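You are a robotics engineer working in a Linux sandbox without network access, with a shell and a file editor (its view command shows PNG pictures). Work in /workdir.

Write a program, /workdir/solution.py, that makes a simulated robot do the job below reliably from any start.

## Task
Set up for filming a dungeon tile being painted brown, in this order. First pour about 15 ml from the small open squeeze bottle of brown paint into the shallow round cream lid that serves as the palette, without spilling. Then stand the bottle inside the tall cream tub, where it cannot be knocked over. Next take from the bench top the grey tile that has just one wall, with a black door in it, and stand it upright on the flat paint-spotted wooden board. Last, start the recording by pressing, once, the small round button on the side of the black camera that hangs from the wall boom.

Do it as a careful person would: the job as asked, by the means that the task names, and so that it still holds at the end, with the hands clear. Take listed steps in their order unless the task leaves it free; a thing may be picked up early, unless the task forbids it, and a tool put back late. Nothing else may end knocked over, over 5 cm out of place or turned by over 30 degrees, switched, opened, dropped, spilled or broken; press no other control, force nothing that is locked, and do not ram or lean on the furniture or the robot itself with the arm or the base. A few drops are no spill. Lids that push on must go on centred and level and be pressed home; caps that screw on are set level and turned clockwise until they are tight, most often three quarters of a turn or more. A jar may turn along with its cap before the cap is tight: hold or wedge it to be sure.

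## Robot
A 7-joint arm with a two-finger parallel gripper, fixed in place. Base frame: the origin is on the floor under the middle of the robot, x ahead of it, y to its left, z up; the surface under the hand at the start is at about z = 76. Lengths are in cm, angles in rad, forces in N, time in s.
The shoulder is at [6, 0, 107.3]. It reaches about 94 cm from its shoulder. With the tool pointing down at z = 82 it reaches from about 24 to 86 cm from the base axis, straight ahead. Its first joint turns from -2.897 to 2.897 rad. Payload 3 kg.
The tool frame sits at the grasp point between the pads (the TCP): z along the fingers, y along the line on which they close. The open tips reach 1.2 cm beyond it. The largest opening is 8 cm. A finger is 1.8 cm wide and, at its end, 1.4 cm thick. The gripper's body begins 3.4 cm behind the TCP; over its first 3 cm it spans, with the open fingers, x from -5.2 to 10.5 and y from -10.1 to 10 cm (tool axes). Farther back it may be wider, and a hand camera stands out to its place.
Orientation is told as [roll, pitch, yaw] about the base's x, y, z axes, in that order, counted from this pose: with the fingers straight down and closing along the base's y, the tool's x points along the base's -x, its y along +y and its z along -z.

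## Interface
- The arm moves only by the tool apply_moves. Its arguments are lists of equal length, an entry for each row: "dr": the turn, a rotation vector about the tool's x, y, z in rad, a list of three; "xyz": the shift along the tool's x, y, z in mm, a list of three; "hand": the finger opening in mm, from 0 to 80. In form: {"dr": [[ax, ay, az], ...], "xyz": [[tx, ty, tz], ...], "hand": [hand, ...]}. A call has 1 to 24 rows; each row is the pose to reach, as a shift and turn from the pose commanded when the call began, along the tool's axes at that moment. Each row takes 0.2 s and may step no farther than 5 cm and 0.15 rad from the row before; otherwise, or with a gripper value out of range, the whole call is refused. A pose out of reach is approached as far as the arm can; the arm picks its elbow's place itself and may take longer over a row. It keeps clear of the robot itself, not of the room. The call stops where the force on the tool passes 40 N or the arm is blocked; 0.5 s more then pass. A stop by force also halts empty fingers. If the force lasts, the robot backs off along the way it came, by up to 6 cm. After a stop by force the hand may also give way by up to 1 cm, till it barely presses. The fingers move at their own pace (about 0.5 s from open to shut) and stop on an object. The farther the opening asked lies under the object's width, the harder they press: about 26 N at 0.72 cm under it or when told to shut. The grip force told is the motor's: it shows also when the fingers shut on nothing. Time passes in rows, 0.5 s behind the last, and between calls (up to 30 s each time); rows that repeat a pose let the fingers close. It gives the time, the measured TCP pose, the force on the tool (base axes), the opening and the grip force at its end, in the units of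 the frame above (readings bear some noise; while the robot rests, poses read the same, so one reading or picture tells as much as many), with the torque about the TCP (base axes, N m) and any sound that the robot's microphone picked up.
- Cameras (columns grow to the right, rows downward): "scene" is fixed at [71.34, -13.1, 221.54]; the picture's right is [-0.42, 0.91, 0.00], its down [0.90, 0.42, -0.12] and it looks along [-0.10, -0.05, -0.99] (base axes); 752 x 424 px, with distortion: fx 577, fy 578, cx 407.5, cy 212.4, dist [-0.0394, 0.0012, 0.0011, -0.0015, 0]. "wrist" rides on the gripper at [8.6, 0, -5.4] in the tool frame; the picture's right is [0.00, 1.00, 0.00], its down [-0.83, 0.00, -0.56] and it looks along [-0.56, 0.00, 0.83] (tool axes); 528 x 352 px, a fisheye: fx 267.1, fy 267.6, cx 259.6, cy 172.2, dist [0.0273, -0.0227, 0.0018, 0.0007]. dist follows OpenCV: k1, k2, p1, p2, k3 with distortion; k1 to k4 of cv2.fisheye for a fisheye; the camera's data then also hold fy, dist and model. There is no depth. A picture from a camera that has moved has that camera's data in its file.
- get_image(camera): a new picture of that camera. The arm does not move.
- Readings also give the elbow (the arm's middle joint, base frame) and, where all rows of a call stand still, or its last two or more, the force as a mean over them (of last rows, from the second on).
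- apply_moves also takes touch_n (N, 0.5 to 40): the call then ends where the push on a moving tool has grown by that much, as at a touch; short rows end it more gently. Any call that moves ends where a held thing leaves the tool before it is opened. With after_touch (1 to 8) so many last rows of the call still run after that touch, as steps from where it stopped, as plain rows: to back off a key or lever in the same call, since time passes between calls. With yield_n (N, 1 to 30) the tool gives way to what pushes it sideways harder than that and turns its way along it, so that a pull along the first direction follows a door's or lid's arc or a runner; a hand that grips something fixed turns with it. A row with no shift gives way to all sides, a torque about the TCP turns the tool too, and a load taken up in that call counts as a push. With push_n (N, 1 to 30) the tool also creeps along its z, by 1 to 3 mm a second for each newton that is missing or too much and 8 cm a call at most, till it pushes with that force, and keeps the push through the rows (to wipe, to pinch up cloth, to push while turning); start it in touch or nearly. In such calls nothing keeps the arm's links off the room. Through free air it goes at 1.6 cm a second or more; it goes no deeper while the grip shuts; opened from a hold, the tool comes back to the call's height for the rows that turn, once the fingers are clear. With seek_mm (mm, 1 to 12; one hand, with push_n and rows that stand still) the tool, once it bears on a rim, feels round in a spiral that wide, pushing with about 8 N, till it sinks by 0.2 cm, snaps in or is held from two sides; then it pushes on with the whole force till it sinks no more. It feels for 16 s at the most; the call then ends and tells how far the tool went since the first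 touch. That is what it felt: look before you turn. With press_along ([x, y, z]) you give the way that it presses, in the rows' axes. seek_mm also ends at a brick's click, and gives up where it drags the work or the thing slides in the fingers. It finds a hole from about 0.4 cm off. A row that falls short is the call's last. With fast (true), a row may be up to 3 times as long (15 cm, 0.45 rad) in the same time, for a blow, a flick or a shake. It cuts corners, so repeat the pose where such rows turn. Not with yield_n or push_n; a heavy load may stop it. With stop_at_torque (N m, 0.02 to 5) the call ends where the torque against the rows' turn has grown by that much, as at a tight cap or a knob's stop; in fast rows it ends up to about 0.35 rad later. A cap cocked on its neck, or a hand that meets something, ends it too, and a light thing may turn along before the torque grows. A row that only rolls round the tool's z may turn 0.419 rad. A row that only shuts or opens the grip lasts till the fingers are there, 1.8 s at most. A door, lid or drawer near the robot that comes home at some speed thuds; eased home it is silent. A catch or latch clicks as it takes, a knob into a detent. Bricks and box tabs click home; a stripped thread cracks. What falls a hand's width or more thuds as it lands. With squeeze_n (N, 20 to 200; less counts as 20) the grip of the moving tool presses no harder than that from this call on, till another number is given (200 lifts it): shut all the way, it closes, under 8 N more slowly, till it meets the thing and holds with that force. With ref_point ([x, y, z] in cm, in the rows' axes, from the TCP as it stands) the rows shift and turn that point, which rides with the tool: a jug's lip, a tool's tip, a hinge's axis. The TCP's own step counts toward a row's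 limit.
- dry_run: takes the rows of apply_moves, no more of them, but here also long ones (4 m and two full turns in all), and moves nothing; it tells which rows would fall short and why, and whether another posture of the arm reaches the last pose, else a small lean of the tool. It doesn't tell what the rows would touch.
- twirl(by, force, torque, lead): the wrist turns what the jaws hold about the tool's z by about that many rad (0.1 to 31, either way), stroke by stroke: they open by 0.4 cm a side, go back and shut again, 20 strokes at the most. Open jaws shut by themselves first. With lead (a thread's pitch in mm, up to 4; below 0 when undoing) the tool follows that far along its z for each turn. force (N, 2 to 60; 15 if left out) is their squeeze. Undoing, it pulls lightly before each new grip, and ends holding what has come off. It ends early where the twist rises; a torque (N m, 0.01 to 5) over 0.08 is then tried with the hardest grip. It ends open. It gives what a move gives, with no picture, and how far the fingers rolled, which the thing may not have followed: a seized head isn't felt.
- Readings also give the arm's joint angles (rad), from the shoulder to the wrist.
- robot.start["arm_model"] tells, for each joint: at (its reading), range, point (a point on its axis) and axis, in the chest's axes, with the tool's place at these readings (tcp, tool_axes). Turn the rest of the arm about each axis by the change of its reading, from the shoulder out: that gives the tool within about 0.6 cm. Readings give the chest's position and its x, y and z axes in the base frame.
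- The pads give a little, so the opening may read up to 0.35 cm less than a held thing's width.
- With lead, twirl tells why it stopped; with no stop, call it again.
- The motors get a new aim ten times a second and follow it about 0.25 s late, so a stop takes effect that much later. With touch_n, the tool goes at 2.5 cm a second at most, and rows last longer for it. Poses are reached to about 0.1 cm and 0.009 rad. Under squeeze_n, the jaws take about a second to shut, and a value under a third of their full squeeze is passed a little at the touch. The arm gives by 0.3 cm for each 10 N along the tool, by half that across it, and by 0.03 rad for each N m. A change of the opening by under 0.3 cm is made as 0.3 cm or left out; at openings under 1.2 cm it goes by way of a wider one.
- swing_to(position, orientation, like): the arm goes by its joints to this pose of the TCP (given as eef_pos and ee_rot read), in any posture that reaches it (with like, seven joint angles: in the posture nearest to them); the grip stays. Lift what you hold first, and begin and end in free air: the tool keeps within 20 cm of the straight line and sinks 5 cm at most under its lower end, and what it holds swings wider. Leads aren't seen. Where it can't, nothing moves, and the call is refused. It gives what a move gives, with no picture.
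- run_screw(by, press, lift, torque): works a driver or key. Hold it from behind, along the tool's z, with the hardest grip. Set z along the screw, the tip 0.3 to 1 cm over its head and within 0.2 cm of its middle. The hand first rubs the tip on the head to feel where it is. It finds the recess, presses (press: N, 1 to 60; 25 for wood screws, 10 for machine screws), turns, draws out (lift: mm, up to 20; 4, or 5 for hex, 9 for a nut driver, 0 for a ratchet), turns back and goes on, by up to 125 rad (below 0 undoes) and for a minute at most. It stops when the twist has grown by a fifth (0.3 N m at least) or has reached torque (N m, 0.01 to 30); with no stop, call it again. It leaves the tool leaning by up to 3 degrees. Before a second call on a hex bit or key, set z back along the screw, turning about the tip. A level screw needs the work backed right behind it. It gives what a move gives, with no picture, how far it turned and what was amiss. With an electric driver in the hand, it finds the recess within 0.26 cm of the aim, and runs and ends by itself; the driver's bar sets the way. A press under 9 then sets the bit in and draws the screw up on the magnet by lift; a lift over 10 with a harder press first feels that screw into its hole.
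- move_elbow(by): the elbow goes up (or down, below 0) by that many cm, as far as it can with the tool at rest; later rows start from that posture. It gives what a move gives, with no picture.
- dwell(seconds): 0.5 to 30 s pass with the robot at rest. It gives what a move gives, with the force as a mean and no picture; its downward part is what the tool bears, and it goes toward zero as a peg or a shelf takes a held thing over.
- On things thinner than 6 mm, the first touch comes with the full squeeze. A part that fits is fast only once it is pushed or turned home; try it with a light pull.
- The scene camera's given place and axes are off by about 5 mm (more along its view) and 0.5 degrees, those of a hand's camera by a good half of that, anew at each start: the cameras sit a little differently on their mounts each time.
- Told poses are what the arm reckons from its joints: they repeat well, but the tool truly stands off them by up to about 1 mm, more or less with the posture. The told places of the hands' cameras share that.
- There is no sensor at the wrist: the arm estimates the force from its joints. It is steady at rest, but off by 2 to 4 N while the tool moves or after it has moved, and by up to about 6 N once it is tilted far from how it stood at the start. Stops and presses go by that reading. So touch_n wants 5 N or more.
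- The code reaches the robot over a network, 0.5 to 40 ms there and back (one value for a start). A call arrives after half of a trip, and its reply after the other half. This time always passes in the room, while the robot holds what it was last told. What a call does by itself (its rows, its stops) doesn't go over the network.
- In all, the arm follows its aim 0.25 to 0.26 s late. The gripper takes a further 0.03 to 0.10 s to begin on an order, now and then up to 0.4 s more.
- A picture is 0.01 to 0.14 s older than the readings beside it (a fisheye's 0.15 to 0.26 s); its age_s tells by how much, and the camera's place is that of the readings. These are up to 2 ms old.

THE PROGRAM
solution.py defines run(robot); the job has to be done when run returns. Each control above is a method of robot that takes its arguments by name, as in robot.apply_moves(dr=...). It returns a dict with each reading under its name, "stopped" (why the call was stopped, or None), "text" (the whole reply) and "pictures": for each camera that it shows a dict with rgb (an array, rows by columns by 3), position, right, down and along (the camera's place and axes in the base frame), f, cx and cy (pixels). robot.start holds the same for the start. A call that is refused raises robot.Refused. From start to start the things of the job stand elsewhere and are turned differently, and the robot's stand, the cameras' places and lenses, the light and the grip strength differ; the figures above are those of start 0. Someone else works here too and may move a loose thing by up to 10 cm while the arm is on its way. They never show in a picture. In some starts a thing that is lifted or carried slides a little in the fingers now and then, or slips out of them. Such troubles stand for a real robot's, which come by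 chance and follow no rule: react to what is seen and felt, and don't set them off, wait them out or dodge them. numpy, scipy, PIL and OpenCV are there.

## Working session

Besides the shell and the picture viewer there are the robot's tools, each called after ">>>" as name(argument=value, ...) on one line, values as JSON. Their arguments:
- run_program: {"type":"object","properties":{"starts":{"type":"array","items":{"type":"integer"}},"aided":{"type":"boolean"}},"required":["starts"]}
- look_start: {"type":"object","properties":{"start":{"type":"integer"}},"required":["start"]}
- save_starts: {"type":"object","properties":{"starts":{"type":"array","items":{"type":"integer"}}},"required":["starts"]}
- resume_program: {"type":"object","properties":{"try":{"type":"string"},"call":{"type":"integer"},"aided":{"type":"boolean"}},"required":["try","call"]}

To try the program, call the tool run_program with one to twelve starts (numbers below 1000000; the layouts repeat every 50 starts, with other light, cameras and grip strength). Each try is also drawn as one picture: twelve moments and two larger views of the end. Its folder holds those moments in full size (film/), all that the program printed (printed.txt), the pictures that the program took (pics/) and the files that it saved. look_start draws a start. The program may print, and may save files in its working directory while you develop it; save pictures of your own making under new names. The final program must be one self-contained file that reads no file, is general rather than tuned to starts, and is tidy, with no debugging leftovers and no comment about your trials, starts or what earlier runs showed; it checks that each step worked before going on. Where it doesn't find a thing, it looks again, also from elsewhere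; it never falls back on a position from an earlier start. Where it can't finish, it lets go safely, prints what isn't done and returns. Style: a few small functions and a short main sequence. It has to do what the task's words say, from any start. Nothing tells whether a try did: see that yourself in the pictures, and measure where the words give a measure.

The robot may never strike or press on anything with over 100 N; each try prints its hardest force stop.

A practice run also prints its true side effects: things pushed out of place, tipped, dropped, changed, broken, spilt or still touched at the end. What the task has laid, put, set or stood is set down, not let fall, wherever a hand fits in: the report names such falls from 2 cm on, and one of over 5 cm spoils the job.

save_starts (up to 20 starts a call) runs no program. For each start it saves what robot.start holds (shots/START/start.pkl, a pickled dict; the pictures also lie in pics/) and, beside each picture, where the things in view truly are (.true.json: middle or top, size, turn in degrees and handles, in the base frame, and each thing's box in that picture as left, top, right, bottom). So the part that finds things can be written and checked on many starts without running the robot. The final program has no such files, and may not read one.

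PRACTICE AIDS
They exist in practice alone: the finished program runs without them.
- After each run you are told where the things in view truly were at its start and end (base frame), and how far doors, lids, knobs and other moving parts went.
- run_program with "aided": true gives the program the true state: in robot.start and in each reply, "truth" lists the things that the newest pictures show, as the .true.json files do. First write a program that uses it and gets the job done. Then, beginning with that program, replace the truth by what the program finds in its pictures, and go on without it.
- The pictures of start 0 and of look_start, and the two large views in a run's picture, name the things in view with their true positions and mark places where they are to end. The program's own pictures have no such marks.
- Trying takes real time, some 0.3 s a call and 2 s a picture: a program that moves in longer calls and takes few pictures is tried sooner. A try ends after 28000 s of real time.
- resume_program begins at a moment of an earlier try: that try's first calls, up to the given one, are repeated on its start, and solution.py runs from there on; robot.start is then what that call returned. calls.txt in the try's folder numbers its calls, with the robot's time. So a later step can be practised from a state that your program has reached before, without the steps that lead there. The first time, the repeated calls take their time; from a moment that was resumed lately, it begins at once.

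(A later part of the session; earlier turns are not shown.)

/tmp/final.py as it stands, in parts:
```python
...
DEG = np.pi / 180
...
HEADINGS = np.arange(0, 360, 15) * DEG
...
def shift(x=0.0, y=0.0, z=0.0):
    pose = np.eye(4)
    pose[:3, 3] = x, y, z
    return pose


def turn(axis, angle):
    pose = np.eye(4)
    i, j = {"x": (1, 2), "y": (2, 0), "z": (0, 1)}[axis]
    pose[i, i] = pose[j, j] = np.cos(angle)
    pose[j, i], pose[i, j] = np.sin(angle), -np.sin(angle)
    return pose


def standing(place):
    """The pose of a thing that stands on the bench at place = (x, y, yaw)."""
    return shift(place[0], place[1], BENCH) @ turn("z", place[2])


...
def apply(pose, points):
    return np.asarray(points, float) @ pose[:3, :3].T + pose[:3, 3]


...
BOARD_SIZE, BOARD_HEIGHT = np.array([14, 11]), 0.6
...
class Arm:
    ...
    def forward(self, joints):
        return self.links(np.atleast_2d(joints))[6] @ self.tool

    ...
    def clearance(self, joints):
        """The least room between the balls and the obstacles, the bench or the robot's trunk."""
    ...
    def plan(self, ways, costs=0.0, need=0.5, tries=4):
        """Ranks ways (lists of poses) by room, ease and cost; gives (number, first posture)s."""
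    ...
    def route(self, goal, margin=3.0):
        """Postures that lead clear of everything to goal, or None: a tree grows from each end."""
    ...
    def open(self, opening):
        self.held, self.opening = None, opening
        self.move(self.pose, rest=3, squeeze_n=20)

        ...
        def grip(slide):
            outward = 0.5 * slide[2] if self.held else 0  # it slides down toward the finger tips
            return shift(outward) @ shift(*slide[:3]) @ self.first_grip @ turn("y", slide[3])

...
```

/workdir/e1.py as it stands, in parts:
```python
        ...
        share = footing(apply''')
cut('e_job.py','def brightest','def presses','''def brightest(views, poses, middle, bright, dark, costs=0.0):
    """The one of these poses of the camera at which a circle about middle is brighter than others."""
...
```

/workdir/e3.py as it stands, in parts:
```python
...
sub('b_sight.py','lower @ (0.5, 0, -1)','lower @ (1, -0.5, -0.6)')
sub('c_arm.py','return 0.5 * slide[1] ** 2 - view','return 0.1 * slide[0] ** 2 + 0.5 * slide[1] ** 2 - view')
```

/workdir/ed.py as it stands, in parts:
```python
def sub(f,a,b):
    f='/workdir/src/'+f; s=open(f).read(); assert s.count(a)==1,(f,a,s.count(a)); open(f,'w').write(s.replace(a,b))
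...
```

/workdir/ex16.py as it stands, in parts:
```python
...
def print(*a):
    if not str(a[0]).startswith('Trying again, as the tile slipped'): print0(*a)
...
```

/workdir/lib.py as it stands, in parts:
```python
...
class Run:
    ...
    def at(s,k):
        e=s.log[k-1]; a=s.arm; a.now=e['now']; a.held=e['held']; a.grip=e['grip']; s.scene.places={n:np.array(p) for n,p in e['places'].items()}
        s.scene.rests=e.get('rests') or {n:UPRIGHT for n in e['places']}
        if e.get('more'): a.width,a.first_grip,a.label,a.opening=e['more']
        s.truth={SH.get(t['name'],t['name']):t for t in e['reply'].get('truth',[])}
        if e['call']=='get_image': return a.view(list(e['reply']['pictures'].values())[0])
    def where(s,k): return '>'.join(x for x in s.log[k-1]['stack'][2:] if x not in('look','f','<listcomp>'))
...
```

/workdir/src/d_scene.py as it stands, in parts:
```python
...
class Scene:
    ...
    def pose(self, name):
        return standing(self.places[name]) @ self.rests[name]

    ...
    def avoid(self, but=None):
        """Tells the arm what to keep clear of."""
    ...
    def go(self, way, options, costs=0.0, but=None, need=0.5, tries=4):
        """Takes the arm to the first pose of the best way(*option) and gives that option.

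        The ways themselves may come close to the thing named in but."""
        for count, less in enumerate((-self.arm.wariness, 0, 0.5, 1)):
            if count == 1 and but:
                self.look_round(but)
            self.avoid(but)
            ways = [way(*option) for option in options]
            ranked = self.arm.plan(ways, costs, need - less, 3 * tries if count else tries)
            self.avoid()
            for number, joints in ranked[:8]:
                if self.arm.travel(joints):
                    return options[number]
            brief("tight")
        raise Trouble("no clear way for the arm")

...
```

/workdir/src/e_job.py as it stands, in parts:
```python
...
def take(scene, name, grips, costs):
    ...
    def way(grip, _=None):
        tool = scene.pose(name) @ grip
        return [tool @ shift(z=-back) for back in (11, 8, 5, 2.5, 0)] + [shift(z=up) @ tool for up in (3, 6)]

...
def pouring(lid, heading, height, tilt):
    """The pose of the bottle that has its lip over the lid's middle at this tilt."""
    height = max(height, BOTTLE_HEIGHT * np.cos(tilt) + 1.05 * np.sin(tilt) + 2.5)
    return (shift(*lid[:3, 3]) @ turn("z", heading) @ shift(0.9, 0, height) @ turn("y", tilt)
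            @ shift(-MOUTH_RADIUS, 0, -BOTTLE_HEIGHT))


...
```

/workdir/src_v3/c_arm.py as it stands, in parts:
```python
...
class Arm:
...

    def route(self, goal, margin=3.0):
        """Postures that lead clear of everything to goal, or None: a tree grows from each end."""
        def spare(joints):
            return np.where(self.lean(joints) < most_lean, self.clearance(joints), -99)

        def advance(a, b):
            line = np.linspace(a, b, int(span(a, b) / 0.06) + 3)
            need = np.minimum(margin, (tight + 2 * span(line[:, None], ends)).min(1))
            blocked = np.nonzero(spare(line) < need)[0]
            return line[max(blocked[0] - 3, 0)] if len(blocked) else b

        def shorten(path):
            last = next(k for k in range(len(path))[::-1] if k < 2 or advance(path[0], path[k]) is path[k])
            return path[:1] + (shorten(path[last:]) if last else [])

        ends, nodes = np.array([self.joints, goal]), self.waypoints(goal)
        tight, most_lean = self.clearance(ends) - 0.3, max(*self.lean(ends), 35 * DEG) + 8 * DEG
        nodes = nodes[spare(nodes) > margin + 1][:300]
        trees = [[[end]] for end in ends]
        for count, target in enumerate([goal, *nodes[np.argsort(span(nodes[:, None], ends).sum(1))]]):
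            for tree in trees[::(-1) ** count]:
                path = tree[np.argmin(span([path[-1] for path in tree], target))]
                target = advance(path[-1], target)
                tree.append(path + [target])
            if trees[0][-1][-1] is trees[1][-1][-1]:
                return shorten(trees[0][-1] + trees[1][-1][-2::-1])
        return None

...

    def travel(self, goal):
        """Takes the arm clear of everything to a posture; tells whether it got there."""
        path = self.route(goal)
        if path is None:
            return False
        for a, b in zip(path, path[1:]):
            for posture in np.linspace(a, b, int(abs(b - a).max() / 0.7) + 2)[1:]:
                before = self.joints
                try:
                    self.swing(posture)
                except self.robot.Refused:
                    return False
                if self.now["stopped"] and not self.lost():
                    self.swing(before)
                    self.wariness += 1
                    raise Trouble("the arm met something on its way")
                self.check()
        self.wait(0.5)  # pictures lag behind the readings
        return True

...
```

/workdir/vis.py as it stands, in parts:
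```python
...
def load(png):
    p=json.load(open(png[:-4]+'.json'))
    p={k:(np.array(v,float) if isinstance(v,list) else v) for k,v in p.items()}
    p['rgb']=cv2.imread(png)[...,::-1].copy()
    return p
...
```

>>> run_program(starts=[610,611,612,613,614,615,616,617,618,619], aided=true)

```text
start 610: the program ran to its end; ended at 287 s after 148 calls; force stops 0; side effects: none; picture: runs/075_start610/film.png
truly, at the start (base frame, cm): earth stone paint bottle middle [79.6, 36.2, 81.1], turned -125.0 degrees; palette lid middle [59.5, 6.1, 76.9], turned 132.0 degrees; cream mixing tub middle [67.2, 29.3, 80.0], turned 3.0 degrees; single doorway tile middle [53.5, 48.1, 78.9], turned 32.0 degrees; drying board middle [44.2, 18.3, 76.3], turned -67.0 degrees; overhead camera middle [69.7, 14.6, 102.7], turned to -35.0 degrees (shut -35.0, open 35.0); camera boom middle [90.4, 32.7, 142.0], turned to -12.0 degrees (shut -12.0, open 75.0)
truly, at the end (base frame, cm): earth stone paint bottle middle [67.0, 29.4, 81.5], turned -123.0 degrees; palette lid middle [59.5, 6.1, 76.9], turned 132.0 degrees; cream mixing tub middle [67.2, 29.3, 80.0], turned 3.0 degrees; single doorway tile middle [44.2, 18.1, 79.5], turned -7.0 degrees; drying board middle [44.2, 18.3, 76.3], turned -68.0 degrees
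truly, parts that move: overhead camera turns from -35 (shut) to 35 (open) degrees: -35 at the start, -35 to -35 on the way, -35 at the end; camera boom turns from -12 (shut) to 75 (open) degrees: -12 at the start, -12 to -12 on the way, -12 at the end; overhead camera record key slides from 0 (shut) to 2 (open) mm: -0 at the start, -0 to 1.3 on the way, -0 at the end; tripod camera shutter key slides from 0 (shut) to 2 (open) mm: -0 at the start, -0 to -0 on the way, -0 at the end
(86.5/86) | ml 10.0/43 | ml 7.0/46 | ml 8.7/70 | (88.3/88) | ml 9.8/43 | ml 23.2/36 | ml 14.3/65 | button [ 68.82  17.92 103.55] yaw -28 q 0.95 | depth [-0.1  -0.03  0.03] click | cpu 79

start 611: the program ran to its end; ended at 270 s after 132 calls; force stops 0; side effects: none; picture: runs/075_start611/film.png
truly, at the start (base frame, cm): earth stone paint bottle middle [58.0, 19.2, 81.1], turned -11.0 degrees; palette lid middle [60.7, 7.6, 76.9], turned -58.0 degrees; cream mixing tub middle [73.3, 55.8, 80.0], turned 47.0 degrees; single doorway tile middle [53.5, 56.6, 78.9], turned 4.0 degrees; drying board middle [59.6, 35.6, 76.3], turned -89.0 degrees; overhead camera middle [62.7, 14.6, 102.7], turned to -35.0 degrees (shut -35.0, open 35.0)
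truly, at the end (base frame, cm): earth stone paint bottle middle [73.2, 55.6, 81.5], turned 49.0 degrees; palette lid middle [60.7, 7.6, 76.9], turned -58.0 degrees; cream mixing tub middle [73.3, 55.8, 80.0], turned 47.0 degrees; single doorway tile middle [59.5, 35.5, 79.5], turned -14.0 degrees; drying board middle [59.6, 35.6, 76.3], turned -89.0 degrees; overhead camera record key middle [61.8, 17.8, 103.4], slid to -0.0 (shut 0.0, open 0.2); overhead camera middle [62.7, 14.6, 102.7], turned to -32.5 degrees (shut -35.0, open 35.0)
truly, parts that move: overhead camera turns from -35 (shut) to 35 (open) degrees: -35 at the start, -35 to -32.5 on the way, -32.5 at the end; overhead camera record key slides from 0 (shut) to 2 (open) mm: -0 at the start, -0 to 1.4 on the way, -0 at the end; centre unit first drawer slides from 0 (shut) to 110 (open) mm: -0 at the start, -0 to -0 on the way, -0 at the end; near unit first drawer slides from 0 (shut) to 110 (open) mm: 0 at the start, 0 to 0 on the way, 0 at the end; near unit second drawer slides from 0 (shut) to 110 (open) mm: 0 at the start, 0 to 0 on the way, 0 at the end; camera boom turns from -12 (shut) to 75 (open) degrees: -12 at the start, -12 to -12 on the way, -12 at the end
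(86.5/86) | ml 9.3/79 | (88.1/87) | ml 11.5/68 | (89.2/88) | ml 16.6/70 | button [ 61.85  17.92 103.3 ] yaw -27 q 0.93 | depth [-0.13 -0.   -0.09] click | cpu 73

start 612: the program ran to its end; ended at 460 s after 225 calls; force stops 0; side effects: none; picture: runs/075_start612/film.png
truly, at the start (base frame, cm): earth stone paint bottle middle [63.3, -6.6, 81.1], turned 60.0 degrees; palette lid middle [70.7, -34.6, 76.9], turned -130.0 degrees; cream mixing tub middle [91.9, 2.3, 80.0], turned -94.0 degrees; single doorway tile middle [61.6, 25.5, 78.9], turned -124.0 degrees; drying board middle [42.3, 7.2, 76.3], turned -173.0 degrees; overhead camera middle [54.6, -24.0, 102.7], turned to -35.0 degrees (shut -35.0, open 35.0); camera boom middle [82.1, -25.8, 142.0], turned to -12.0 degrees (shut -12.0, open 75.0)
truly, at the end (base frame, cm): earth stone paint bottle middle [91.4, 3.3, 81.5], turned 137.0 degrees; palette lid middle [70.7, -34.6, 76.9], turned -130.0 degrees; cream mixing tub middle [91.9, 2.3, 80.0], turned -94.0 degrees; single doorway tile middle [42.2, 7.5, 79.5], turned -84.0 degrees; drying board middle [42.3, 7.2, 76.3], turned -173.0 degrees; overhead camera middle [54.6, -24.0, 102.7], turned to -35.0 degrees (shut -35.0, open 35.0)
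truly, parts that move: overhead camera turns from -35 (shut) to 35 (open) degrees: -35 at the start, -35 to -35 on the way, -35 at the end; camera boom turns from -12 (shut) to 75 (open) degrees: -12 at the start, -12 to -12 on the way, -12 at the end; overhead camera record key slides from 0 (shut) to 2 (open) mm: -0 at the start, -0 to 1.4 on the way, -0 at the end; centre unit fourth drawer slides from 0 (shut) to 110 (open) mm: 0 at the start, 0 to 0 on the way, 0 at the end; centre unit third drawer slides from 0 (shut) to 110 (open) mm: 0 at the start, 0 to 0 on the way, 0 at the end; centre unit second drawer slides from 0 (shut) to 110 (open) mm: 0 at the start, 0 to 0 on the way, 0 at the end; centre unit first drawer slides from 0 (shut) to 110 (open) mm: -0 at the start, -0 to -0 on the way, -0 at the end; tripod camera shutter key slides from 0 (shut) to 2 (open) mm: -0 at the start, -0 to -0 on the way, -0 at the end
Trying again, as no clear way for the arm.
tight | tight | tight | tight | (86.8/85) | ml 9.6/39 | ml 2.2/38 | ml 8.6/51/0.7 | (88.3/87) | ml 11.2/54 | ml 11.0/54 | ml 8.9/58 | (89.4/88) | ml 17.3/59 | button [ 56.11 -21.02 103.42] yaw -77 q 0.95 | depth [ 0.04 -0.01  0.07] click | cpu 133

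start 613: the program ran to its end; ended at 220 s after 111 calls; force stops 0; side effects: none; picture: runs/075_start613/film.png
truly, at the start (base frame, cm): earth stone paint bottle middle [81.9, 26.5, 81.1], turned 33.0 degrees; palette lid middle [68.7, 1.7, 76.9], turned 30.0 degrees; cream mixing tub middle [68.1, 43.5, 80.0], turned -55.0 degrees; single doorway tile middle [48.4, 42.1, 78.9], turned -132.0 degrees; drying board middle [52.1, 17.1, 76.3], turned 128.0 degrees; overhead camera record key middle [72.4, 7.2, 103.5], slid to -0.0 (shut 0.0, open 0.2); overhead camera middle [73.3, 4.0, 102.7], turned to -35.0 degrees (shut -35.0, open 35.0)
truly, at the end (base frame, cm): earth stone paint bottle middle [68.2, 43.4, 81.5], turned 63.0 degrees; palette lid middle [68.7, 1.7, 76.9], turned 30.0 degrees; cream mixing tub middle [68.1, 43.5, 80.0], turned -55.0 degrees; single doorway tile middle [52.0, 17.2, 79.5], turned -173.0 degrees; drying board middle [52.1, 17.1, 76.3], turned 128.0 degrees; overhead camera record key middle [72.4, 7.2, 103.5], slid to -0.0 (shut 0.0, open 0.2); overhead camera middle [73.3, 4.0, 102.7], turned to -34.9 degrees (shut -35.0, open 35.0)
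truly, parts that move: overhead camera record key slides from 0 (shut) to 2 (open) mm: -0 at the start, -0 to 1.3 on the way, -0 at the end; overhead camera turns from -35 (shut) to 35 (open) degrees: -35 at the start, -35 to -34.9 on the way, -34.9 at the end
(86.9/87) | ml 9.8/58 | (88.0/87) | ml 14.6/63 | button [ 72.28   7.28 103.45] yaw -26 q 0.91 | depth [ 0.01  0.04 -0.04] click | cpu 61

start 614: the program ran to its end; ended at 288 s after 143 calls; force stops 0; side effects: none; picture: runs/075_start614/film.png
truly, at the start (base frame, cm): earth stone paint bottle middle [40.4, 61.0, 81.1], turned 172.0 degrees; palette lid middle [49.1, 54.1, 76.9], turned -105.0 degrees; cream mixing tub middle [43.4, 76.0, 80.0], turned 52.0 degrees; single doorway tile middle [3.8, 55.0, 78.9], turned -108.0 degrees; drying board middle [27.0, 42.6, 76.3], turned -13.0 degrees
truly, at the end (base frame, cm): earth stone paint bottle middle [43.2, 75.8, 81.5], turned 142.0 degrees; palette lid middle [49.1, 54.1, 76.9], turned -105.0 degrees; cream mixing tub middle [43.4, 76.0, 80.0], turned 52.0 degrees; single doorway tile middle [26.8, 42.7, 79.5], turned -133.0 degrees; drying board middle [27.0, 42.6, 76.3], turned -13.0 degrees
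truly, parts that move: overhead camera turns from -35 (shut) to 35 (open) degrees: -35 at the start, -35 to -34.5 on the way, -34.5 at the end; tripod camera shutter key slides from 0 (shut) to 2 (open) mm: -0 at the start, -0 to -0 on the way, -0 at the end; tripod camera record key slides from 0 (shut) to 2 (open) mm: -0 at the start, -0 to -0 on the way, -0 at the end; overhead camera record key slides from 0 (shut) to 2 (open) mm: -0 at the start, -0 to 1.4 on the way, -0 at the end; camera boom turns from -12 (shut) to 75 (open) degrees: -12 at the start, -12 to -12 on the way, -12 at the end
(86.8/86) | ml 7.2/57/0.8 | ml 7.9/60 | (87.7/88) | ml 10.9/54 | ml 10.8/61 | (89.3/89) | ml 16.7/65 | dim tub [-0.03 -0.03  0.  ] 0.41 | button [ 50.86  56.22 103.42] yaw 15 q 0.92 | depth [ 0.19 -0.   -0.02] click | cpu 73

start 615: the program ran to its end; ended at 363 s after 179 calls; force stops 0; side effects: none; picture: runs/075_start615/film.png
truly, at the start (base frame, cm): earth stone paint bottle middle [36.1, 72.4, 81.1], turned 39.0 degrees; palette lid middle [34.0, 23.7, 76.9], turned -65.0 degrees; cream mixing tub middle [57.2, 68.0, 80.0], turned 27.0 degrees; single doorway tile middle [17.6, 75.3, 78.9], turned -140.0 degrees; drying board middle [18.3, 56.5, 76.3], turned 93.0 degrees; overhead camera middle [41.4, 35.8, 102.7], turned to -35.0 degrees (shut -35.0, open 35.0)
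truly, at the end (base frame, cm): earth stone paint bottle middle [57.3, 67.8, 81.5], turned -36.0 degrees; palette lid middle [34.0, 23.7, 76.9], turned -65.0 degrees; cream mixing tub middle [57.2, 68.0, 80.0], turned 27.0 degrees; single doorway tile middle [18.2, 56.6, 79.5], turned -131.0 degrees; drying board middle [18.3, 56.5, 76.3], turned 93.0 degrees; overhead camera record key middle [40.5, 39.0, 103.5], slid to -0.0 (shut 0.0, open 0.2); overhead camera middle [41.4, 35.8, 102.7], turned to -35.0 degrees (shut -35.0, open 35.0)
truly, parts that move: overhead camera turns from -35 (shut) to 35 (open) degrees: -35 at the start, -35 to -35 on the way, -35 at the end; spare toggle switch turns from -20 (shut) to 20 (open) degrees: -20 at the start, -20 to -20 on the way, -20 at the end; camera boom turns from -12 (shut) to 75 (open) degrees: -12 at the start, -12 to -12 on the way, -12 at the end; centre unit third drawer slides from 0 (shut) to 110 (open) mm: 0 at the start, 0 to 0 on the way, 0 at the end; centre unit second drawer slides from 0 (shut) to 110 (open) mm: 0 at the start, 0 to 0 on the way, 0 at the end; centre unit fourth drawer slides from 0 (shut) to 110 (open) mm: 0 at the start, 0 to 0 on the way, 0 at the end; centre unit first drawer slides from 0 (shut) to 110 (open) mm: -0 at the start, -0 to -0 on the way, -0 at the end; centre unit fifth drawer slides from 0 (shut) to 110 (open) mm: 0 at the start, 0 to 0 on the way, 0 at the end
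(86.7/85) | ml 10.1/48/0.6 | ml 9.2/46/0.9 | ml 9.8/30/0.9 | (88.1/86) | ml 9.0/47 | ml 10.6/60 | (89.0/87) | ml 16.3/17/0.5 | ml 15.7/67 | tight | button [ 40.49  39.11 103.62] yaw -29 q 0.96 | depth [-0.    0.04 -0.01] click | cpu 209

start 616: the program ran to its end; ended at 297 s after 151 calls; force stops 0; side effects: none; picture: runs/075_start616/film.png
truly, at the start (base frame, cm): earth stone paint bottle middle [45.3, 31.3, 81.1], turned -49.0 degrees; palette lid middle [69.7, 1.1, 76.9], turned -45.0 degrees; cream mixing tub middle [84.6, 34.2, 80.0], turned 112.0 degrees; single doorway tile middle [62.4, 9.4, 78.9], turned -139.0 degrees; drying board middle [76.2, 22.1, 76.3], turned 141.0 degrees; overhead camera middle [76.8, 7.5, 102.7], turned to -35.0 degrees (shut -35.0, open 35.0)
truly, at the end (base frame, cm): earth stone paint bottle middle [84.7, 34.6, 81.5], turned -129.0 degrees; palette lid middle [69.6, 1.1, 76.9], turned -46.0 degrees; cream mixing tub middle [84.6, 34.2, 80.0], turned 112.0 degrees; single doorway tile middle [76.4, 21.6, 79.5], turned 110.0 degrees; drying board middle [76.2, 22.1, 76.3], turned 141.0 degrees
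truly, parts that move: overhead camera turns from -35 (shut) to 35 (open) degrees: -35 at the start, -35 to -34.9 on the way, -34.9 at the end; tripod camera shutter key slides from 0 (shut) to 2 (open) mm: -0 at the start, -0 to -0 on the way, -0 at the end; tripod camera record key slides from 0 (shut) to 2 (open) mm: -0 at the start, -0 to -0 on the way, -0 at the end; overhead camera record key slides from 0 (shut) to 2 (open) mm: -0 at the start, -0 to 1.4 on the way, -0 at the end
SLID bottle 41 [ 0.2  0.  -0.1 -1.9] | (86.8/85) | ml 9.1/63 | (88.0/86) | ml 7.1/64 | (89.6/87) | ml 9.7/40 | ml 23.1/36 | ml 14.8/68 | SLID bottle 101 [ 0.1 -0.   0.   0.9] | button [ 75.62  10.89 103.62] yaw -30 q 0.88 | depth [ 0.24 -0.02  0.03] click | cpu 78

start 617: the program ran to its end; ended at 287 s after 151 calls; force stops 0; side effects: none; picture: runs/075_start617/film.png
truly, at the start (base frame, cm): earth stone paint bottle middle [60.1, 53.0, 81.1], turned -99.0 degrees; palette lid middle [64.4, 13.1, 76.9], turned 67.0 degrees; cream mixing tub middle [78.3, 38.5, 80.0], turned 23.0 degrees; single doorway tile middle [32.3, 45.2, 78.9], turned 75.0 degrees; drying board middle [51.8, 27.6, 76.3], turned -124.0 degrees
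truly, at the end (base frame, cm): earth stone paint bottle middle [78.1, 38.4, 81.5], turned 155.0 degrees; palette lid middle [64.4, 13.1, 76.9], turned 67.0 degrees; cream mixing tub middle [78.3, 38.5, 80.0], turned 23.0 degrees; single doorway tile middle [52.0, 27.5, 79.5], turned 57.0 degrees; drying board middle [51.8, 27.6, 76.3], turned -124.0 degrees; overhead camera record key middle [68.8, 17.8, 103.5], slid to -0.0 (shut 0.0, open 0.2)
truly, parts that move: overhead camera record key slides from 0 (shut) to 2 (open) mm: -0 at the start, -0 to 1.4 on the way, -0 at the end; overhead camera turns from -35 (shut) to 35 (open) degrees: -35 at the start, -35 to -34.9 on the way, -34.9 at the end
(87.0/86) | ml 7.6/65 | (88.2/87) | ml 12.9/55 | ml 13.9/59 | REFUSED swing_to it found no way there; nothing moved | MOVED single doorway tile [32.3 45.2 78.9]->[40.8 50.1 78.9] tilt 0 call 91 | lost tile [-0.42  0.85  0.01] 0.00 | found tile [40.8 50.1 76. ] up [0. 0. 1.] | button [ 68.76  17.81 103.58] yaw -29 q 0.94 | depth [ 0.02  0.02 -0.04] click | cpu 87

start 618: the program ran to its end; ended at 291 s after 139 calls; force stops 0; side effects: none; picture: runs/075_start618/film.png
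truly, at the start (base frame, cm): earth stone paint bottle middle [70.5, 16.8, 81.1], turned 21.0 degrees; palette lid middle [78.1, -0.2, 76.9], turned 102.0 degrees; cream mixing tub middle [81.2, 42.9, 80.0], turned -92.0 degrees; single doorway tile middle [53.9, 41.7, 78.9], turned -167.0 degrees; drying board middle [60.0, 3.0, 76.3], turned -106.0 degrees
truly, at the end (base frame, cm): earth stone paint bottle middle [81.4, 41.9, 81.5], turned 86.0 degrees; palette lid middle [78.1, -0.2, 76.9], turned 102.0 degrees; cream mixing tub middle [81.2, 42.9, 80.0], turned -92.0 degrees; single doorway tile middle [59.7, 3.4, 79.5], turned 179.0 degrees; drying board middle [60.0, 3.0, 76.3], turned -106.0 degrees
truly, parts that move: overhead camera turns from -35 (shut) to 35 (open) degrees: -35 at the start, -35 to -34.9 on the way, -34.9 at the end; overhead camera record key slides from 0 (shut) to 2 (open) mm: -0 at the start, -0 to 1.4 on the way, -0 at the end; camera boom turns from -12 (shut) to 75 (open) degrees: -12 at the start, -12 to -12 on the way, -12 at the end
(86.9/87) | ml 10.1/65 | (88.2/88) | ml 16.3/64 | MOVED single doorway tile [53.9 41.7 78.9]->[57.4 50.9 78.9] tilt 0 call 83 | lost tile [ 0.51 -0.72  0.01] 0.00 | found tile [57.6 50.8 76. ] up [0. 0. 1.] | button [ 79.45   7.2  103.3 ] yaw -28 q 0.92 | depth [-0.12  0.   -0.01] click | cpu 101

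start 619: the program ran to its end; ended at 317 s after 148 calls; force stops 0; side effects: none; picture: runs/075_start619/film.png
truly, at the start (base frame, cm): earth stone paint bottle middle [47.8, 58.0, 81.1], turned -26.0 degrees; palette lid middle [53.1, 12.0, 76.9], turned 52.0 degrees; cream mixing tub middle [64.8, 60.5, 80.0], turned -174.0 degrees; single doorway tile middle [21.6, 65.3, 78.9], turned 2.0 degrees; drying board middle [33.4, 19.9, 76.3], turned 151.0 degrees; overhead camera middle [55.6, 21.6, 102.7], turned to -35.0 degrees (shut -35.0, open 35.0); coiled steel cable middle [79.4, -22.4, 105.7]
truly, at the end (base frame, cm): earth stone paint bottle middle [64.1, 60.3, 81.5], turned -69.0 degrees; palette lid middle [53.1, 12.0, 76.9], turned 52.0 degrees; cream mixing tub middle [64.8, 60.5, 80.0], turned -174.0 degrees; single doorway tile middle [33.6, 19.5, 79.5], turned -28.0 degrees; drying board middle [33.5, 19.9, 76.3], turned 151.0 degrees; overhead camera middle [55.6, 21.6, 102.7], turned to -35.0 degrees (shut -35.0, open 35.0)
truly, parts that move: overhead camera turns from -35 (shut) to 35 (open) degrees: -35 at the start, -35 to -35 on the way, -35 at the end; overhead camera record key slides from 0 (shut) to 2 (open) mm: -0 at the start, -0 to 1.3 on the way, -0 at the end; tripod camera shutter key slides from 0 (shut) to 2 (open) mm: -0 at the start, -0 to -0 on the way, -0 at the end; tripod camera record key slides from 0 (shut) to 2 (open) mm: -0 at the start, -0 to -0 on the way, -0 at the end; centre unit first drawer slides from 0 (shut) to 110 (open) mm: -0 at the start, -0 to -0 on the way, -0 at the end
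Trying again, as the tile slipped out of the fingers.
tight | (86.7/87) | ml 10.5/63 | SLID bottle 59 [-0.3 -0.1  0.  -2.9] | follow [ 0.  -0.1  0.   3.8] -0.60 | SLID bottle 62 [-0.2 -0.  -0.   0.2] | (87.8/88) | follow [ 0.  -0.2  0.1  7.3] -0.46 | ml 16.4/64 | SLID bottle 74 [-0.3  0.   0.2  5.9] | follow [ 0.   0.   0.2 13.1] -0.60 | SLID bottle 76 [-0.2  0.1 -0.1 -0.3] | STOP 93 take stopped in row 7: the held thing left the tool; the commanded pose is now t | found tile [22.7 67.6 76. ] up [0. 0. 1.] | button [ 54.65  24.73 103.42] yaw -30 q 0.96 | depth [-0.12  0.08  0.05] click | cpu 123
```

```bash
cd /workdir && export OMP_NUM_THREADS=1 OPENBLAS_NUM_THREADS=1; cat > t117.py <<'EOF'
from lib import *
for f in sorted(g for a in sys.argv[1:] for g in glob.glob(f'runs/{a}*')):
    r=Run(f[5:]); top=0; hi=0; n=0
    for k,e in enumerate(r.log):
        if e['held']=='tile' and e['call']=='swing_to':
            q=np.linspace(r.log[k-1]['now']['joint angles'],e['now']['joint angles'],30)
            T=r.arm.forward(q)@np.linalg.inv(e['grip']); p=apply(np.linalg.inv(standing(e['places']['board'])),T[:,:3,3])
            over=(abs(p[:,:2])<BOARD_SIZE/2).all(1); n+=1
            hi=max(hi,p[:,2].max())
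            if over.any(): top=max(top,p[over,2].max()-0.6)
    N=open(f+'/notes.txt').read()
    gaps=[(k+1,round(e['now']['time_s']-r.log[k-1]['now']['time_s']),r.where(k+1)[-40:]) for k,e in enumerate(r.log) if k>14 and e['now']['time_s']-r.log[k-1]['now']['time_s']>22]
    print(f[5:],n,f'over board {top:.1f} highest {hi:.1f}',re.findall(r'confirm board (.*)',N)[-2:],gaps)
EOF
sed -i '1a import re' t117.py; python3 t117.py 075; head -12 runs/075_start612/notes.txt; sed -n 14,40p runs/075_start612/calls.txt | tr '\n' ';'
```

```text
075_start610 2 over board 4.6 highest 6.0 ['[0.11 0.2  0.  ] 0.77', '[-0.09 -0.02  0.  ] 0.75'] []
075_start611 2 over board 5.2 highest 6.0 ['[-0.11  0.35  0.01] 0.83', '[-0.01 -0.02  0.  ] 0.83'] []
075_start612 2 over board 4.7 highest 6.0 ['[ 0.16 -0.15 -0.01] 0.8', '[-0.   -0.08  0.  ] 0.81'] [(27, 22, 'reach>go>look_round>gaze>go>travel>swing')]
075_start613 1 over board 4.5 highest 5.9 ['[ 0.1   0.26 -0.01] 0.82', '[-0.04 -0.01  0.  ] 0.78'] []
075_start614 1 over board 4.4 highest 6.1 ['[0.01 0.17 0.  ] 0.83', '[-0.02 -0.03  0.  ] 0.83'] []
075_start615 2 over board 4.6 highest 6.1 ['[-0.   0.3  0. ] 0.81', '[ 0.01 -0.09  0.  ] 0.79'] [(16, 31, '>pour_portion>hold_bottle>take>open>move'), (113, 31, 'reach>go>look_round>gaze>go>travel>swing')]
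075_start616 4 over board 10.9 highest 11.5 ['[-0.04  0.02 -0.01] 0.81', '[-0.02  0.03  0.  ] 0.79'] []
075_start617 1 over board 4.3 highest 5.9 ['[ 0.07 -0.35  0.  ] 0.83', '[-0.02  0.02  0.  ] 0.86'] [(16, 31, '>pour_portion>hold_bottle>take>open>move')]
075_start618 2 over board 4.2 highest 6.0 ['[-0.38  0.56 -0.01] 0.73', '[0.01 0.05 0.  ] 0.78'] []
075_start619 2 over board 4.7 highest 6.5 ['[-0.03  0.47 -0.01] 0.69', '[-0.04  0.    0.  ] 0.73'] [(114, 32, 'lambda>>attempt>move_tile>take>open>move')]
confirm bottle [0.03 0.1  0.  ] 0.55
confirm bottle [-0.02  0.03  0.  ] 0.47
slide [-0.21 -0.05  0.09  0.  ] -0.52
tight
inhand 34 [ 0.07  0.   -0.22 -0.03]
slide [ 0.   -0.05  0.07 -1.65] -0.36
inhand 40 [-0.07 -0.03 -0.16 -0.2 ]
slide [ 0.   -0.06  0.03 -1.49] -0.44
confirm lid [-0.29  0.16  0.  ] 0.72
tight
tight
tight
14 15.5 s get_image;15 46.9 s apply_moves;16 49.3 s swing_to;17 51.0 s swing_to;18 52.7 s swing_to;19 53.7 s dwell;20 53.7 s get_image;21 55.7 s apply_moves;22 55.7 s get_image;23 59.0 s apply_moves;24 61.7 s apply_moves;25 61.8 s get_image;26 63.8 s apply_moves;27 86.0 s swing_to;28 87.8 s swing_to;29 89.4 s swing_to;30 90.9 s swing_to;31 92.4 s swing_to;32 93.7 s swing_to;33 94.8 s dwell;34 94.8 s get_image;35 97.5 s swing_to;36 98.6 s swing_to;37 100.5 s swing_to;38 101.7 s swing_to;39 102.7 s dwell;40 102.7 s get_image;
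```

```bash
cd /workdir && export OMP_NUM_THREADS=1 OPENBLAS_NUM_THREADS=1; sed -n 12,30p runs/075_start612/notes.txt; cat > t118.py <<'EOF'
from lib import *
import lib
note=brief=lambda *a:None
lib.note=lib.brief=note
r=Run(sys.argv[1]); arm,scene=r.arm,r.scene
for k in map(int,sys.argv[2:]):
    r.at(k); tilt=86.8
    def way(heading, roll, height, away):
        lid, angles = scene.pose("lid"), (42, 52, 62, 72, 80, tilt)
        poses = [pouring(lid, heading, height, angle * DEG) @ turn("z", roll) @ arm.grip for angle in angles]
        back = np.r_[-poses[-1][:2, 2] / np.linalg.norm(poses[-1][:2, 2]), 0.4] * away
        poses[:3] = [shift(*back * share) @ pose for share, pose in zip((1, 1, 0.5), poses)]
        aside = (np.linalg.inv(poses[0]) @ lid)[1, 3]
        return [poses[0] @ shift(y=aside - np.copysign(7, aside))] + poses[1:]
    options = list(product(HEADINGS, (-0.3, 0.3, -0.6, 0.6, -0.9, 0.9), (4.4, 6.5, 8.5), (0, 10)))
    scene.avoid('lid'); t=time.time()
    R=arm.plan([way(*o) for o in options],np.abs(options)@(0,1,1,0.3),-0.5,6); n,room,strain,cost=arm.last_plan
    print(k,r.where(k)[-30:],len(R),(room>0.5).sum(),(room>0).sum(),round(room.max(),2),round(time.time()-t,1),np.round(arm.grip[:3,3],2),np.degrees(np.arccos(-arm.grip[2,2])).round())
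    scene.avoid()
    for num,j in R[:5]:
        t=time.time(); p=arm.route(j); print('   ',np.round(options[num],2),room[n==num].max().round(2),j.round(1),p and len(p),round(time.time()-t,1))
EOF
python3 - <<'EOF'
import pickle
st,log,_=pickle.load(open('/workdir/runs/075_start612/log.pkl','rb'))
print([(k+1,'>'.join(e['stack'][4:-2])[-34:]) for k,e in enumerate(log[:95]) if e['call']=='get_image' and k>14])
EOF
python3 t118.py 075_start612 34 40
```

```text
tight
down None [-0.01 -0.03 -0.15] [-0.8, 1.6, 2.5]
MOVED earth stone paint bottle [ 68.8 -25.8  86.8]->[63.4 -6.5 81.1] tilt 0 call 56
confirm bottle [0.03 0.08 0.  ] 0.53
confirm bottle [0. 0. 0.] 0.47
slide [-0.15 -0.02  0.19  0.  ] -0.61
inhand 74 [ 0.01 -0.05 -0.2  -0.02]
slide [ 0.    0.01  0.07 -0.44] -0.39
confirm lid [-0.07 -0.34  0.  ] 0.77
pour option [1.57 0.3  8.5  0.  ]
inhand 76 [-0.11 -0.04 -0.25  0.02]
slide [ 0.    0.12  0.08 -1.49] -0.46
confirm lid [0.09 0.05 0.  ] 0.65
inhand 79 [-0.12 -0.07 -0.21 -0.21]
slide [ 0.    0.07  0.06 -1.96] -0.47
confirm lid [-0.04  0.06  0.  ] 0.71
inhand 81 [-0.12 -0.07 -0.19 -0.27]
slide [ 0.    0.07  0.07 -1.66] -0.48
confirm lid [-0.02 -0.01  0.  ] 0.72
[(20, 'ion>hold_bottle>take>reach>confirm'), (22, 'r_portion>hold_bottle>take>confirm'), (25, 'pour_portion>hold_bottle'), (34, 'pour_portion>reach>go>look_round'), (40, 'pour_portion>reach>go>look_round'), (56, 'ion>hold_bottle>take>reach>confirm'), (58, 'r_portion>hold_bottle>take>confirm'), (61, 'pour_portion>hold_bottle'), (74, 'pour_portion>reach>confirm'), (76, 'pour_portion>watch'), (79, 'pour_portion>watch'), (81, 'pour_portion>watch'), (86, 'lid_content>inspect'), (90, 'lid_content>inspect')]
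34 ur_portion>reach>go>look_round 20 0 14 0.4 2.3 [-0.21  0.    7.59] 46.0
    [ 4.71  0.6   6.5  10.  ] 0.04 [-0.8  0.6  0.1  1.8  0.5  0.5  0. ] 7 3.8
    [ 4.71  0.9   6.5  10.  ] 0.17 [-0.8  0.7  0.1  1.8  1.   0.6 -0.6] 8 3.8
    [ 4.71  0.9   6.5  10.  ] 0.17 [-0.6  0.7 -0.1  1.7  1.1  0.6 -0.7] 7 3.8
    [ 4.71  0.9   6.5  10.  ] 0.17 [-0.6  0.7 -0.1  1.7  1.1  0.7 -0.7] 7 3.6
    [ 4.71  0.9   6.5  10.  ] 0.17 [-1.   0.7  0.4  1.8  0.7  0.5 -0.5] None 7.0
40 ur_portion>reach>go>look_round 16 10 11 0.86 2.2 [-0.18  0.    7.66] 48.0
    [1.05 0.3  4.4  0.  ] -0.43 [-0.   1.  -0.8  1.3  0.7  1.3 -2.1] 5 1.8
    [1.05 0.3  6.5  0.  ] -0.14 [ 0.1  1.1 -0.9  1.3  0.9  1.4 -2.2] None 8.5
    [ 4.71  0.9   6.5  10.  ] 0.58 [-0.8  0.6  0.1  1.8  1.   0.5 -0.7] None 7.0
    [ 4.71  0.9   6.5  10.  ] 0.58 [-0.9  0.6  0.2  1.8  0.9  0.5 -0.7] None 7.1
    [ 4.71  0.9   6.5  10.  ] 0.58 [-1.   0.7  0.3  1.8  0.8  0.4 -0.6] None 6.9
```

View /workdir/runs/075_start612/film.png

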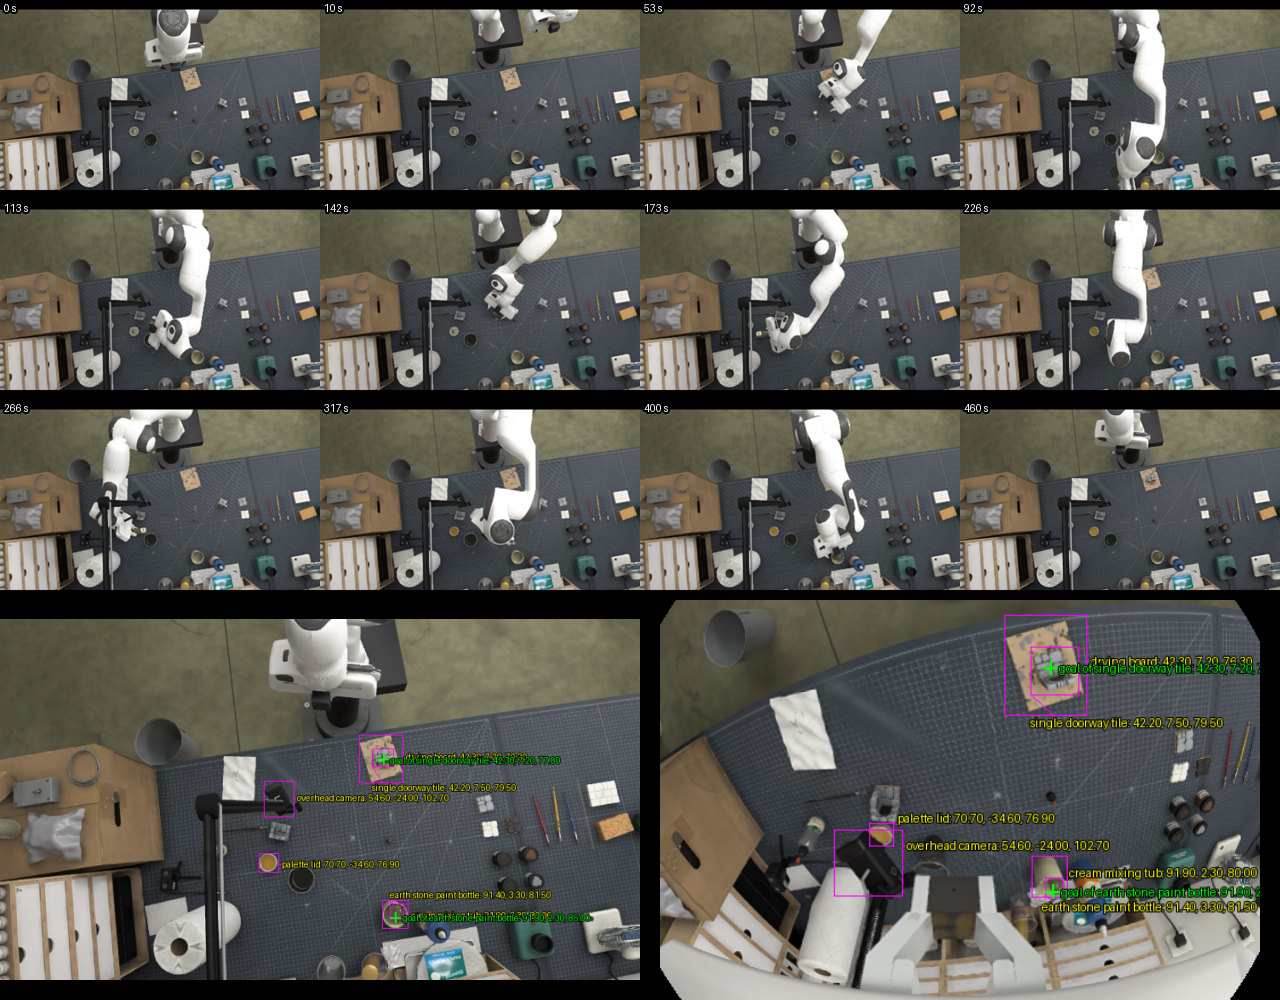

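```bash
cd /workdir && export OMP_NUM_THREADS=1 OPENBLAS_NUM_THREADS=1; python3 - <<'EOF'
s=open('t118.py').read()
s=s[:s.index("    for num,j in R[:5]:")]+'''    for num,j in R[:6]:
        o=[]
        for m in (3,2,1.3):
            t=time.time(); p=arm.route(j,m); o.append(f"{p and len(p)}/{time.time()-t:.0f}s")
        print('   ',np.round(options[num],2),room[n==num].max().round(2),j.round(1),arm.clearance(j[None]).round(1),*o)
'''
open('t118.py','w').write(s)
EOF
python3 t118.py 075_start612 26 > /tmp/b1.txt & python3 t118.py 075_start612 40 62; wait; cat /tmp/b1.txt
```

```text
40 ur_portion>reach>go>look_round 16 12 12 0.89 2.2 [-0.18  0.    7.66] 48.0
    [ 4.71  0.9   6.5  10.  ] 0.58 [-0.6  0.6 -0.1  1.8  1.1  0.6 -0.7] [2.1] None/6s 6/3s 5/3s
    [ 4.71  0.9   6.5  10.  ] 0.58 [-0.6  0.7 -0.1  1.8  1.2  0.6 -0.7] [2.1] None/6s 6/2s 6/3s
    [ 4.71  0.9   6.5  10.  ] 0.58 [-0.8  0.6  0.1  1.8  1.   0.5 -0.7] [2.1] None/6s 6/2s 7/3s
    [ 4.71  0.9   6.5  10.  ] 0.58 [-1.   0.7  0.4  1.8  0.8  0.4 -0.6] [2.1] None/6s 6/4s 6/3s
    [ 4.71  0.9   6.5  10.  ] 0.58 [-1.1  0.7  0.4  1.8  0.7  0.4 -0.5] [2.1] 8/7s 6/3s 6/3s
    [ 4.71  0.9   6.5  10.  ] 0.58 [-1.1  0.7  0.5  1.8  0.7  0.4 -0.5] [2.1] None/7s 6/3s 7/3s
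62 _portion>hold_bottle>take>move 24 5 14 1.39 2.1 [-0.15  0.    7.69] 46.0
    [1.31 0.3  4.4  0.  ] -0.08 [-0.1  1.  -0.7  1.3  0.6  1.3 -2.3] [-0.1] 3/2s 4/1s 5/2s
    [ 4.71  0.9   6.5  10.  ] 0.34 [-0.7  0.7 -0.1  1.8  1.1  0.6 -0.7] [2.] 5/3s 5/2s 5/2s
    [ 4.71  0.9   6.5  10.  ] 0.34 [-0.8  0.6  0.1  1.8  1.   0.6 -0.7] [2.] 5/3s 5/3s 6/2s
    [ 4.71  0.9   6.5  10.  ] 0.34 [-0.8  0.7  0.1  1.8  1.   0.6 -0.7] [2.] 7/3s 6/3s 4/3s
    [ 3.14 -0.9   6.5   0.  ] 0.21 [-1.   1.3  1.   0.9 -0.3  1.4 -2.9] [2.5] 8/7s 8/5s 5/6s
    [ 4.71  0.9   6.5  10.  ] 0.34 [-1.3  0.8  0.7  1.8  0.3  0.4 -0.3] [2.] 6/4s 5/3s 6/3s
26 _portion>hold_bottle>take>move 16 0 11 0.4 2.0 [-0.21  0.    7.59] 46.0
    [ 4.71  0.9   6.5  10.  ] 0.16 [-1.1  0.7  0.4  1.8  0.6  0.4 -0.5] [1.7] 5/4s 5/4s 4/4s
    [ 4.71  0.9   6.5  10.  ] 0.16 [-1.   0.7  0.4  1.8  0.7  0.5 -0.5] [1.7] 6/4s 5/4s 5/3s
    [ 4.71  0.9   6.5  10.  ] 0.16 [-0.8  0.7  0.1  1.8  1.   0.6 -0.6] [1.7] 4/4s 5/3s 5/3s
    [ 4.71  0.9   6.5  10.  ] 0.16 [-0.6  0.7 -0.1  1.7  1.1  0.6 -0.7] [1.7] 5/4s 4/3s 4/3s
    [ 4.71  0.9   6.5  10.  ] 0.16 [-0.6  0.7 -0.1  1.7  1.1  0.7 -0.7] [1.7] 4/3s 5/5s 5/4s
    [ 4.71  0.6   6.5  10.  ] -0.14 [-1.   0.7  0.4  1.8  0.2  0.4  0.2] [-0.1] 6/5s 5/4s 4/5s
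```

```bash
cd /workdir && cat > /tmp/e.py <<'EOF'
from ed import *
sub('c_arm.py','def route(self, goal, margin=3.0):','def route(self, goal, margin):')
sub('c_arm.py','''    def travel(self, goal):
        """Takes the arm clear of everything to a posture; tells whether it got there."""
        path = self.route(goal)''','''    def travel(self, goal, margin=3.0):
        """Takes the arm clear of everything to a posture; tells whether it got there."""
        path = self.route(goal, margin)''')
sub('d_scene.py','if self.arm.travel(joints):','if self.arm.travel(joints, 3 - count / 2):')
sub('d_scene.py','''        The ways themselves may come close to the thing named in but."""''','''        The ways themselves may come close to the thing named in but. Where it is tight, it makes do with less room."""''')
sub('e_job.py','[shift(z=up) @ tool for up in (3, 6)]','[shift(z=up) @ tool for up in (2.5, 5)]')
EOF
PYTHONPATH=. python3 /tmp/e.py; sh mk.sh dev_log.py
```

```text
1387 solution.py
```

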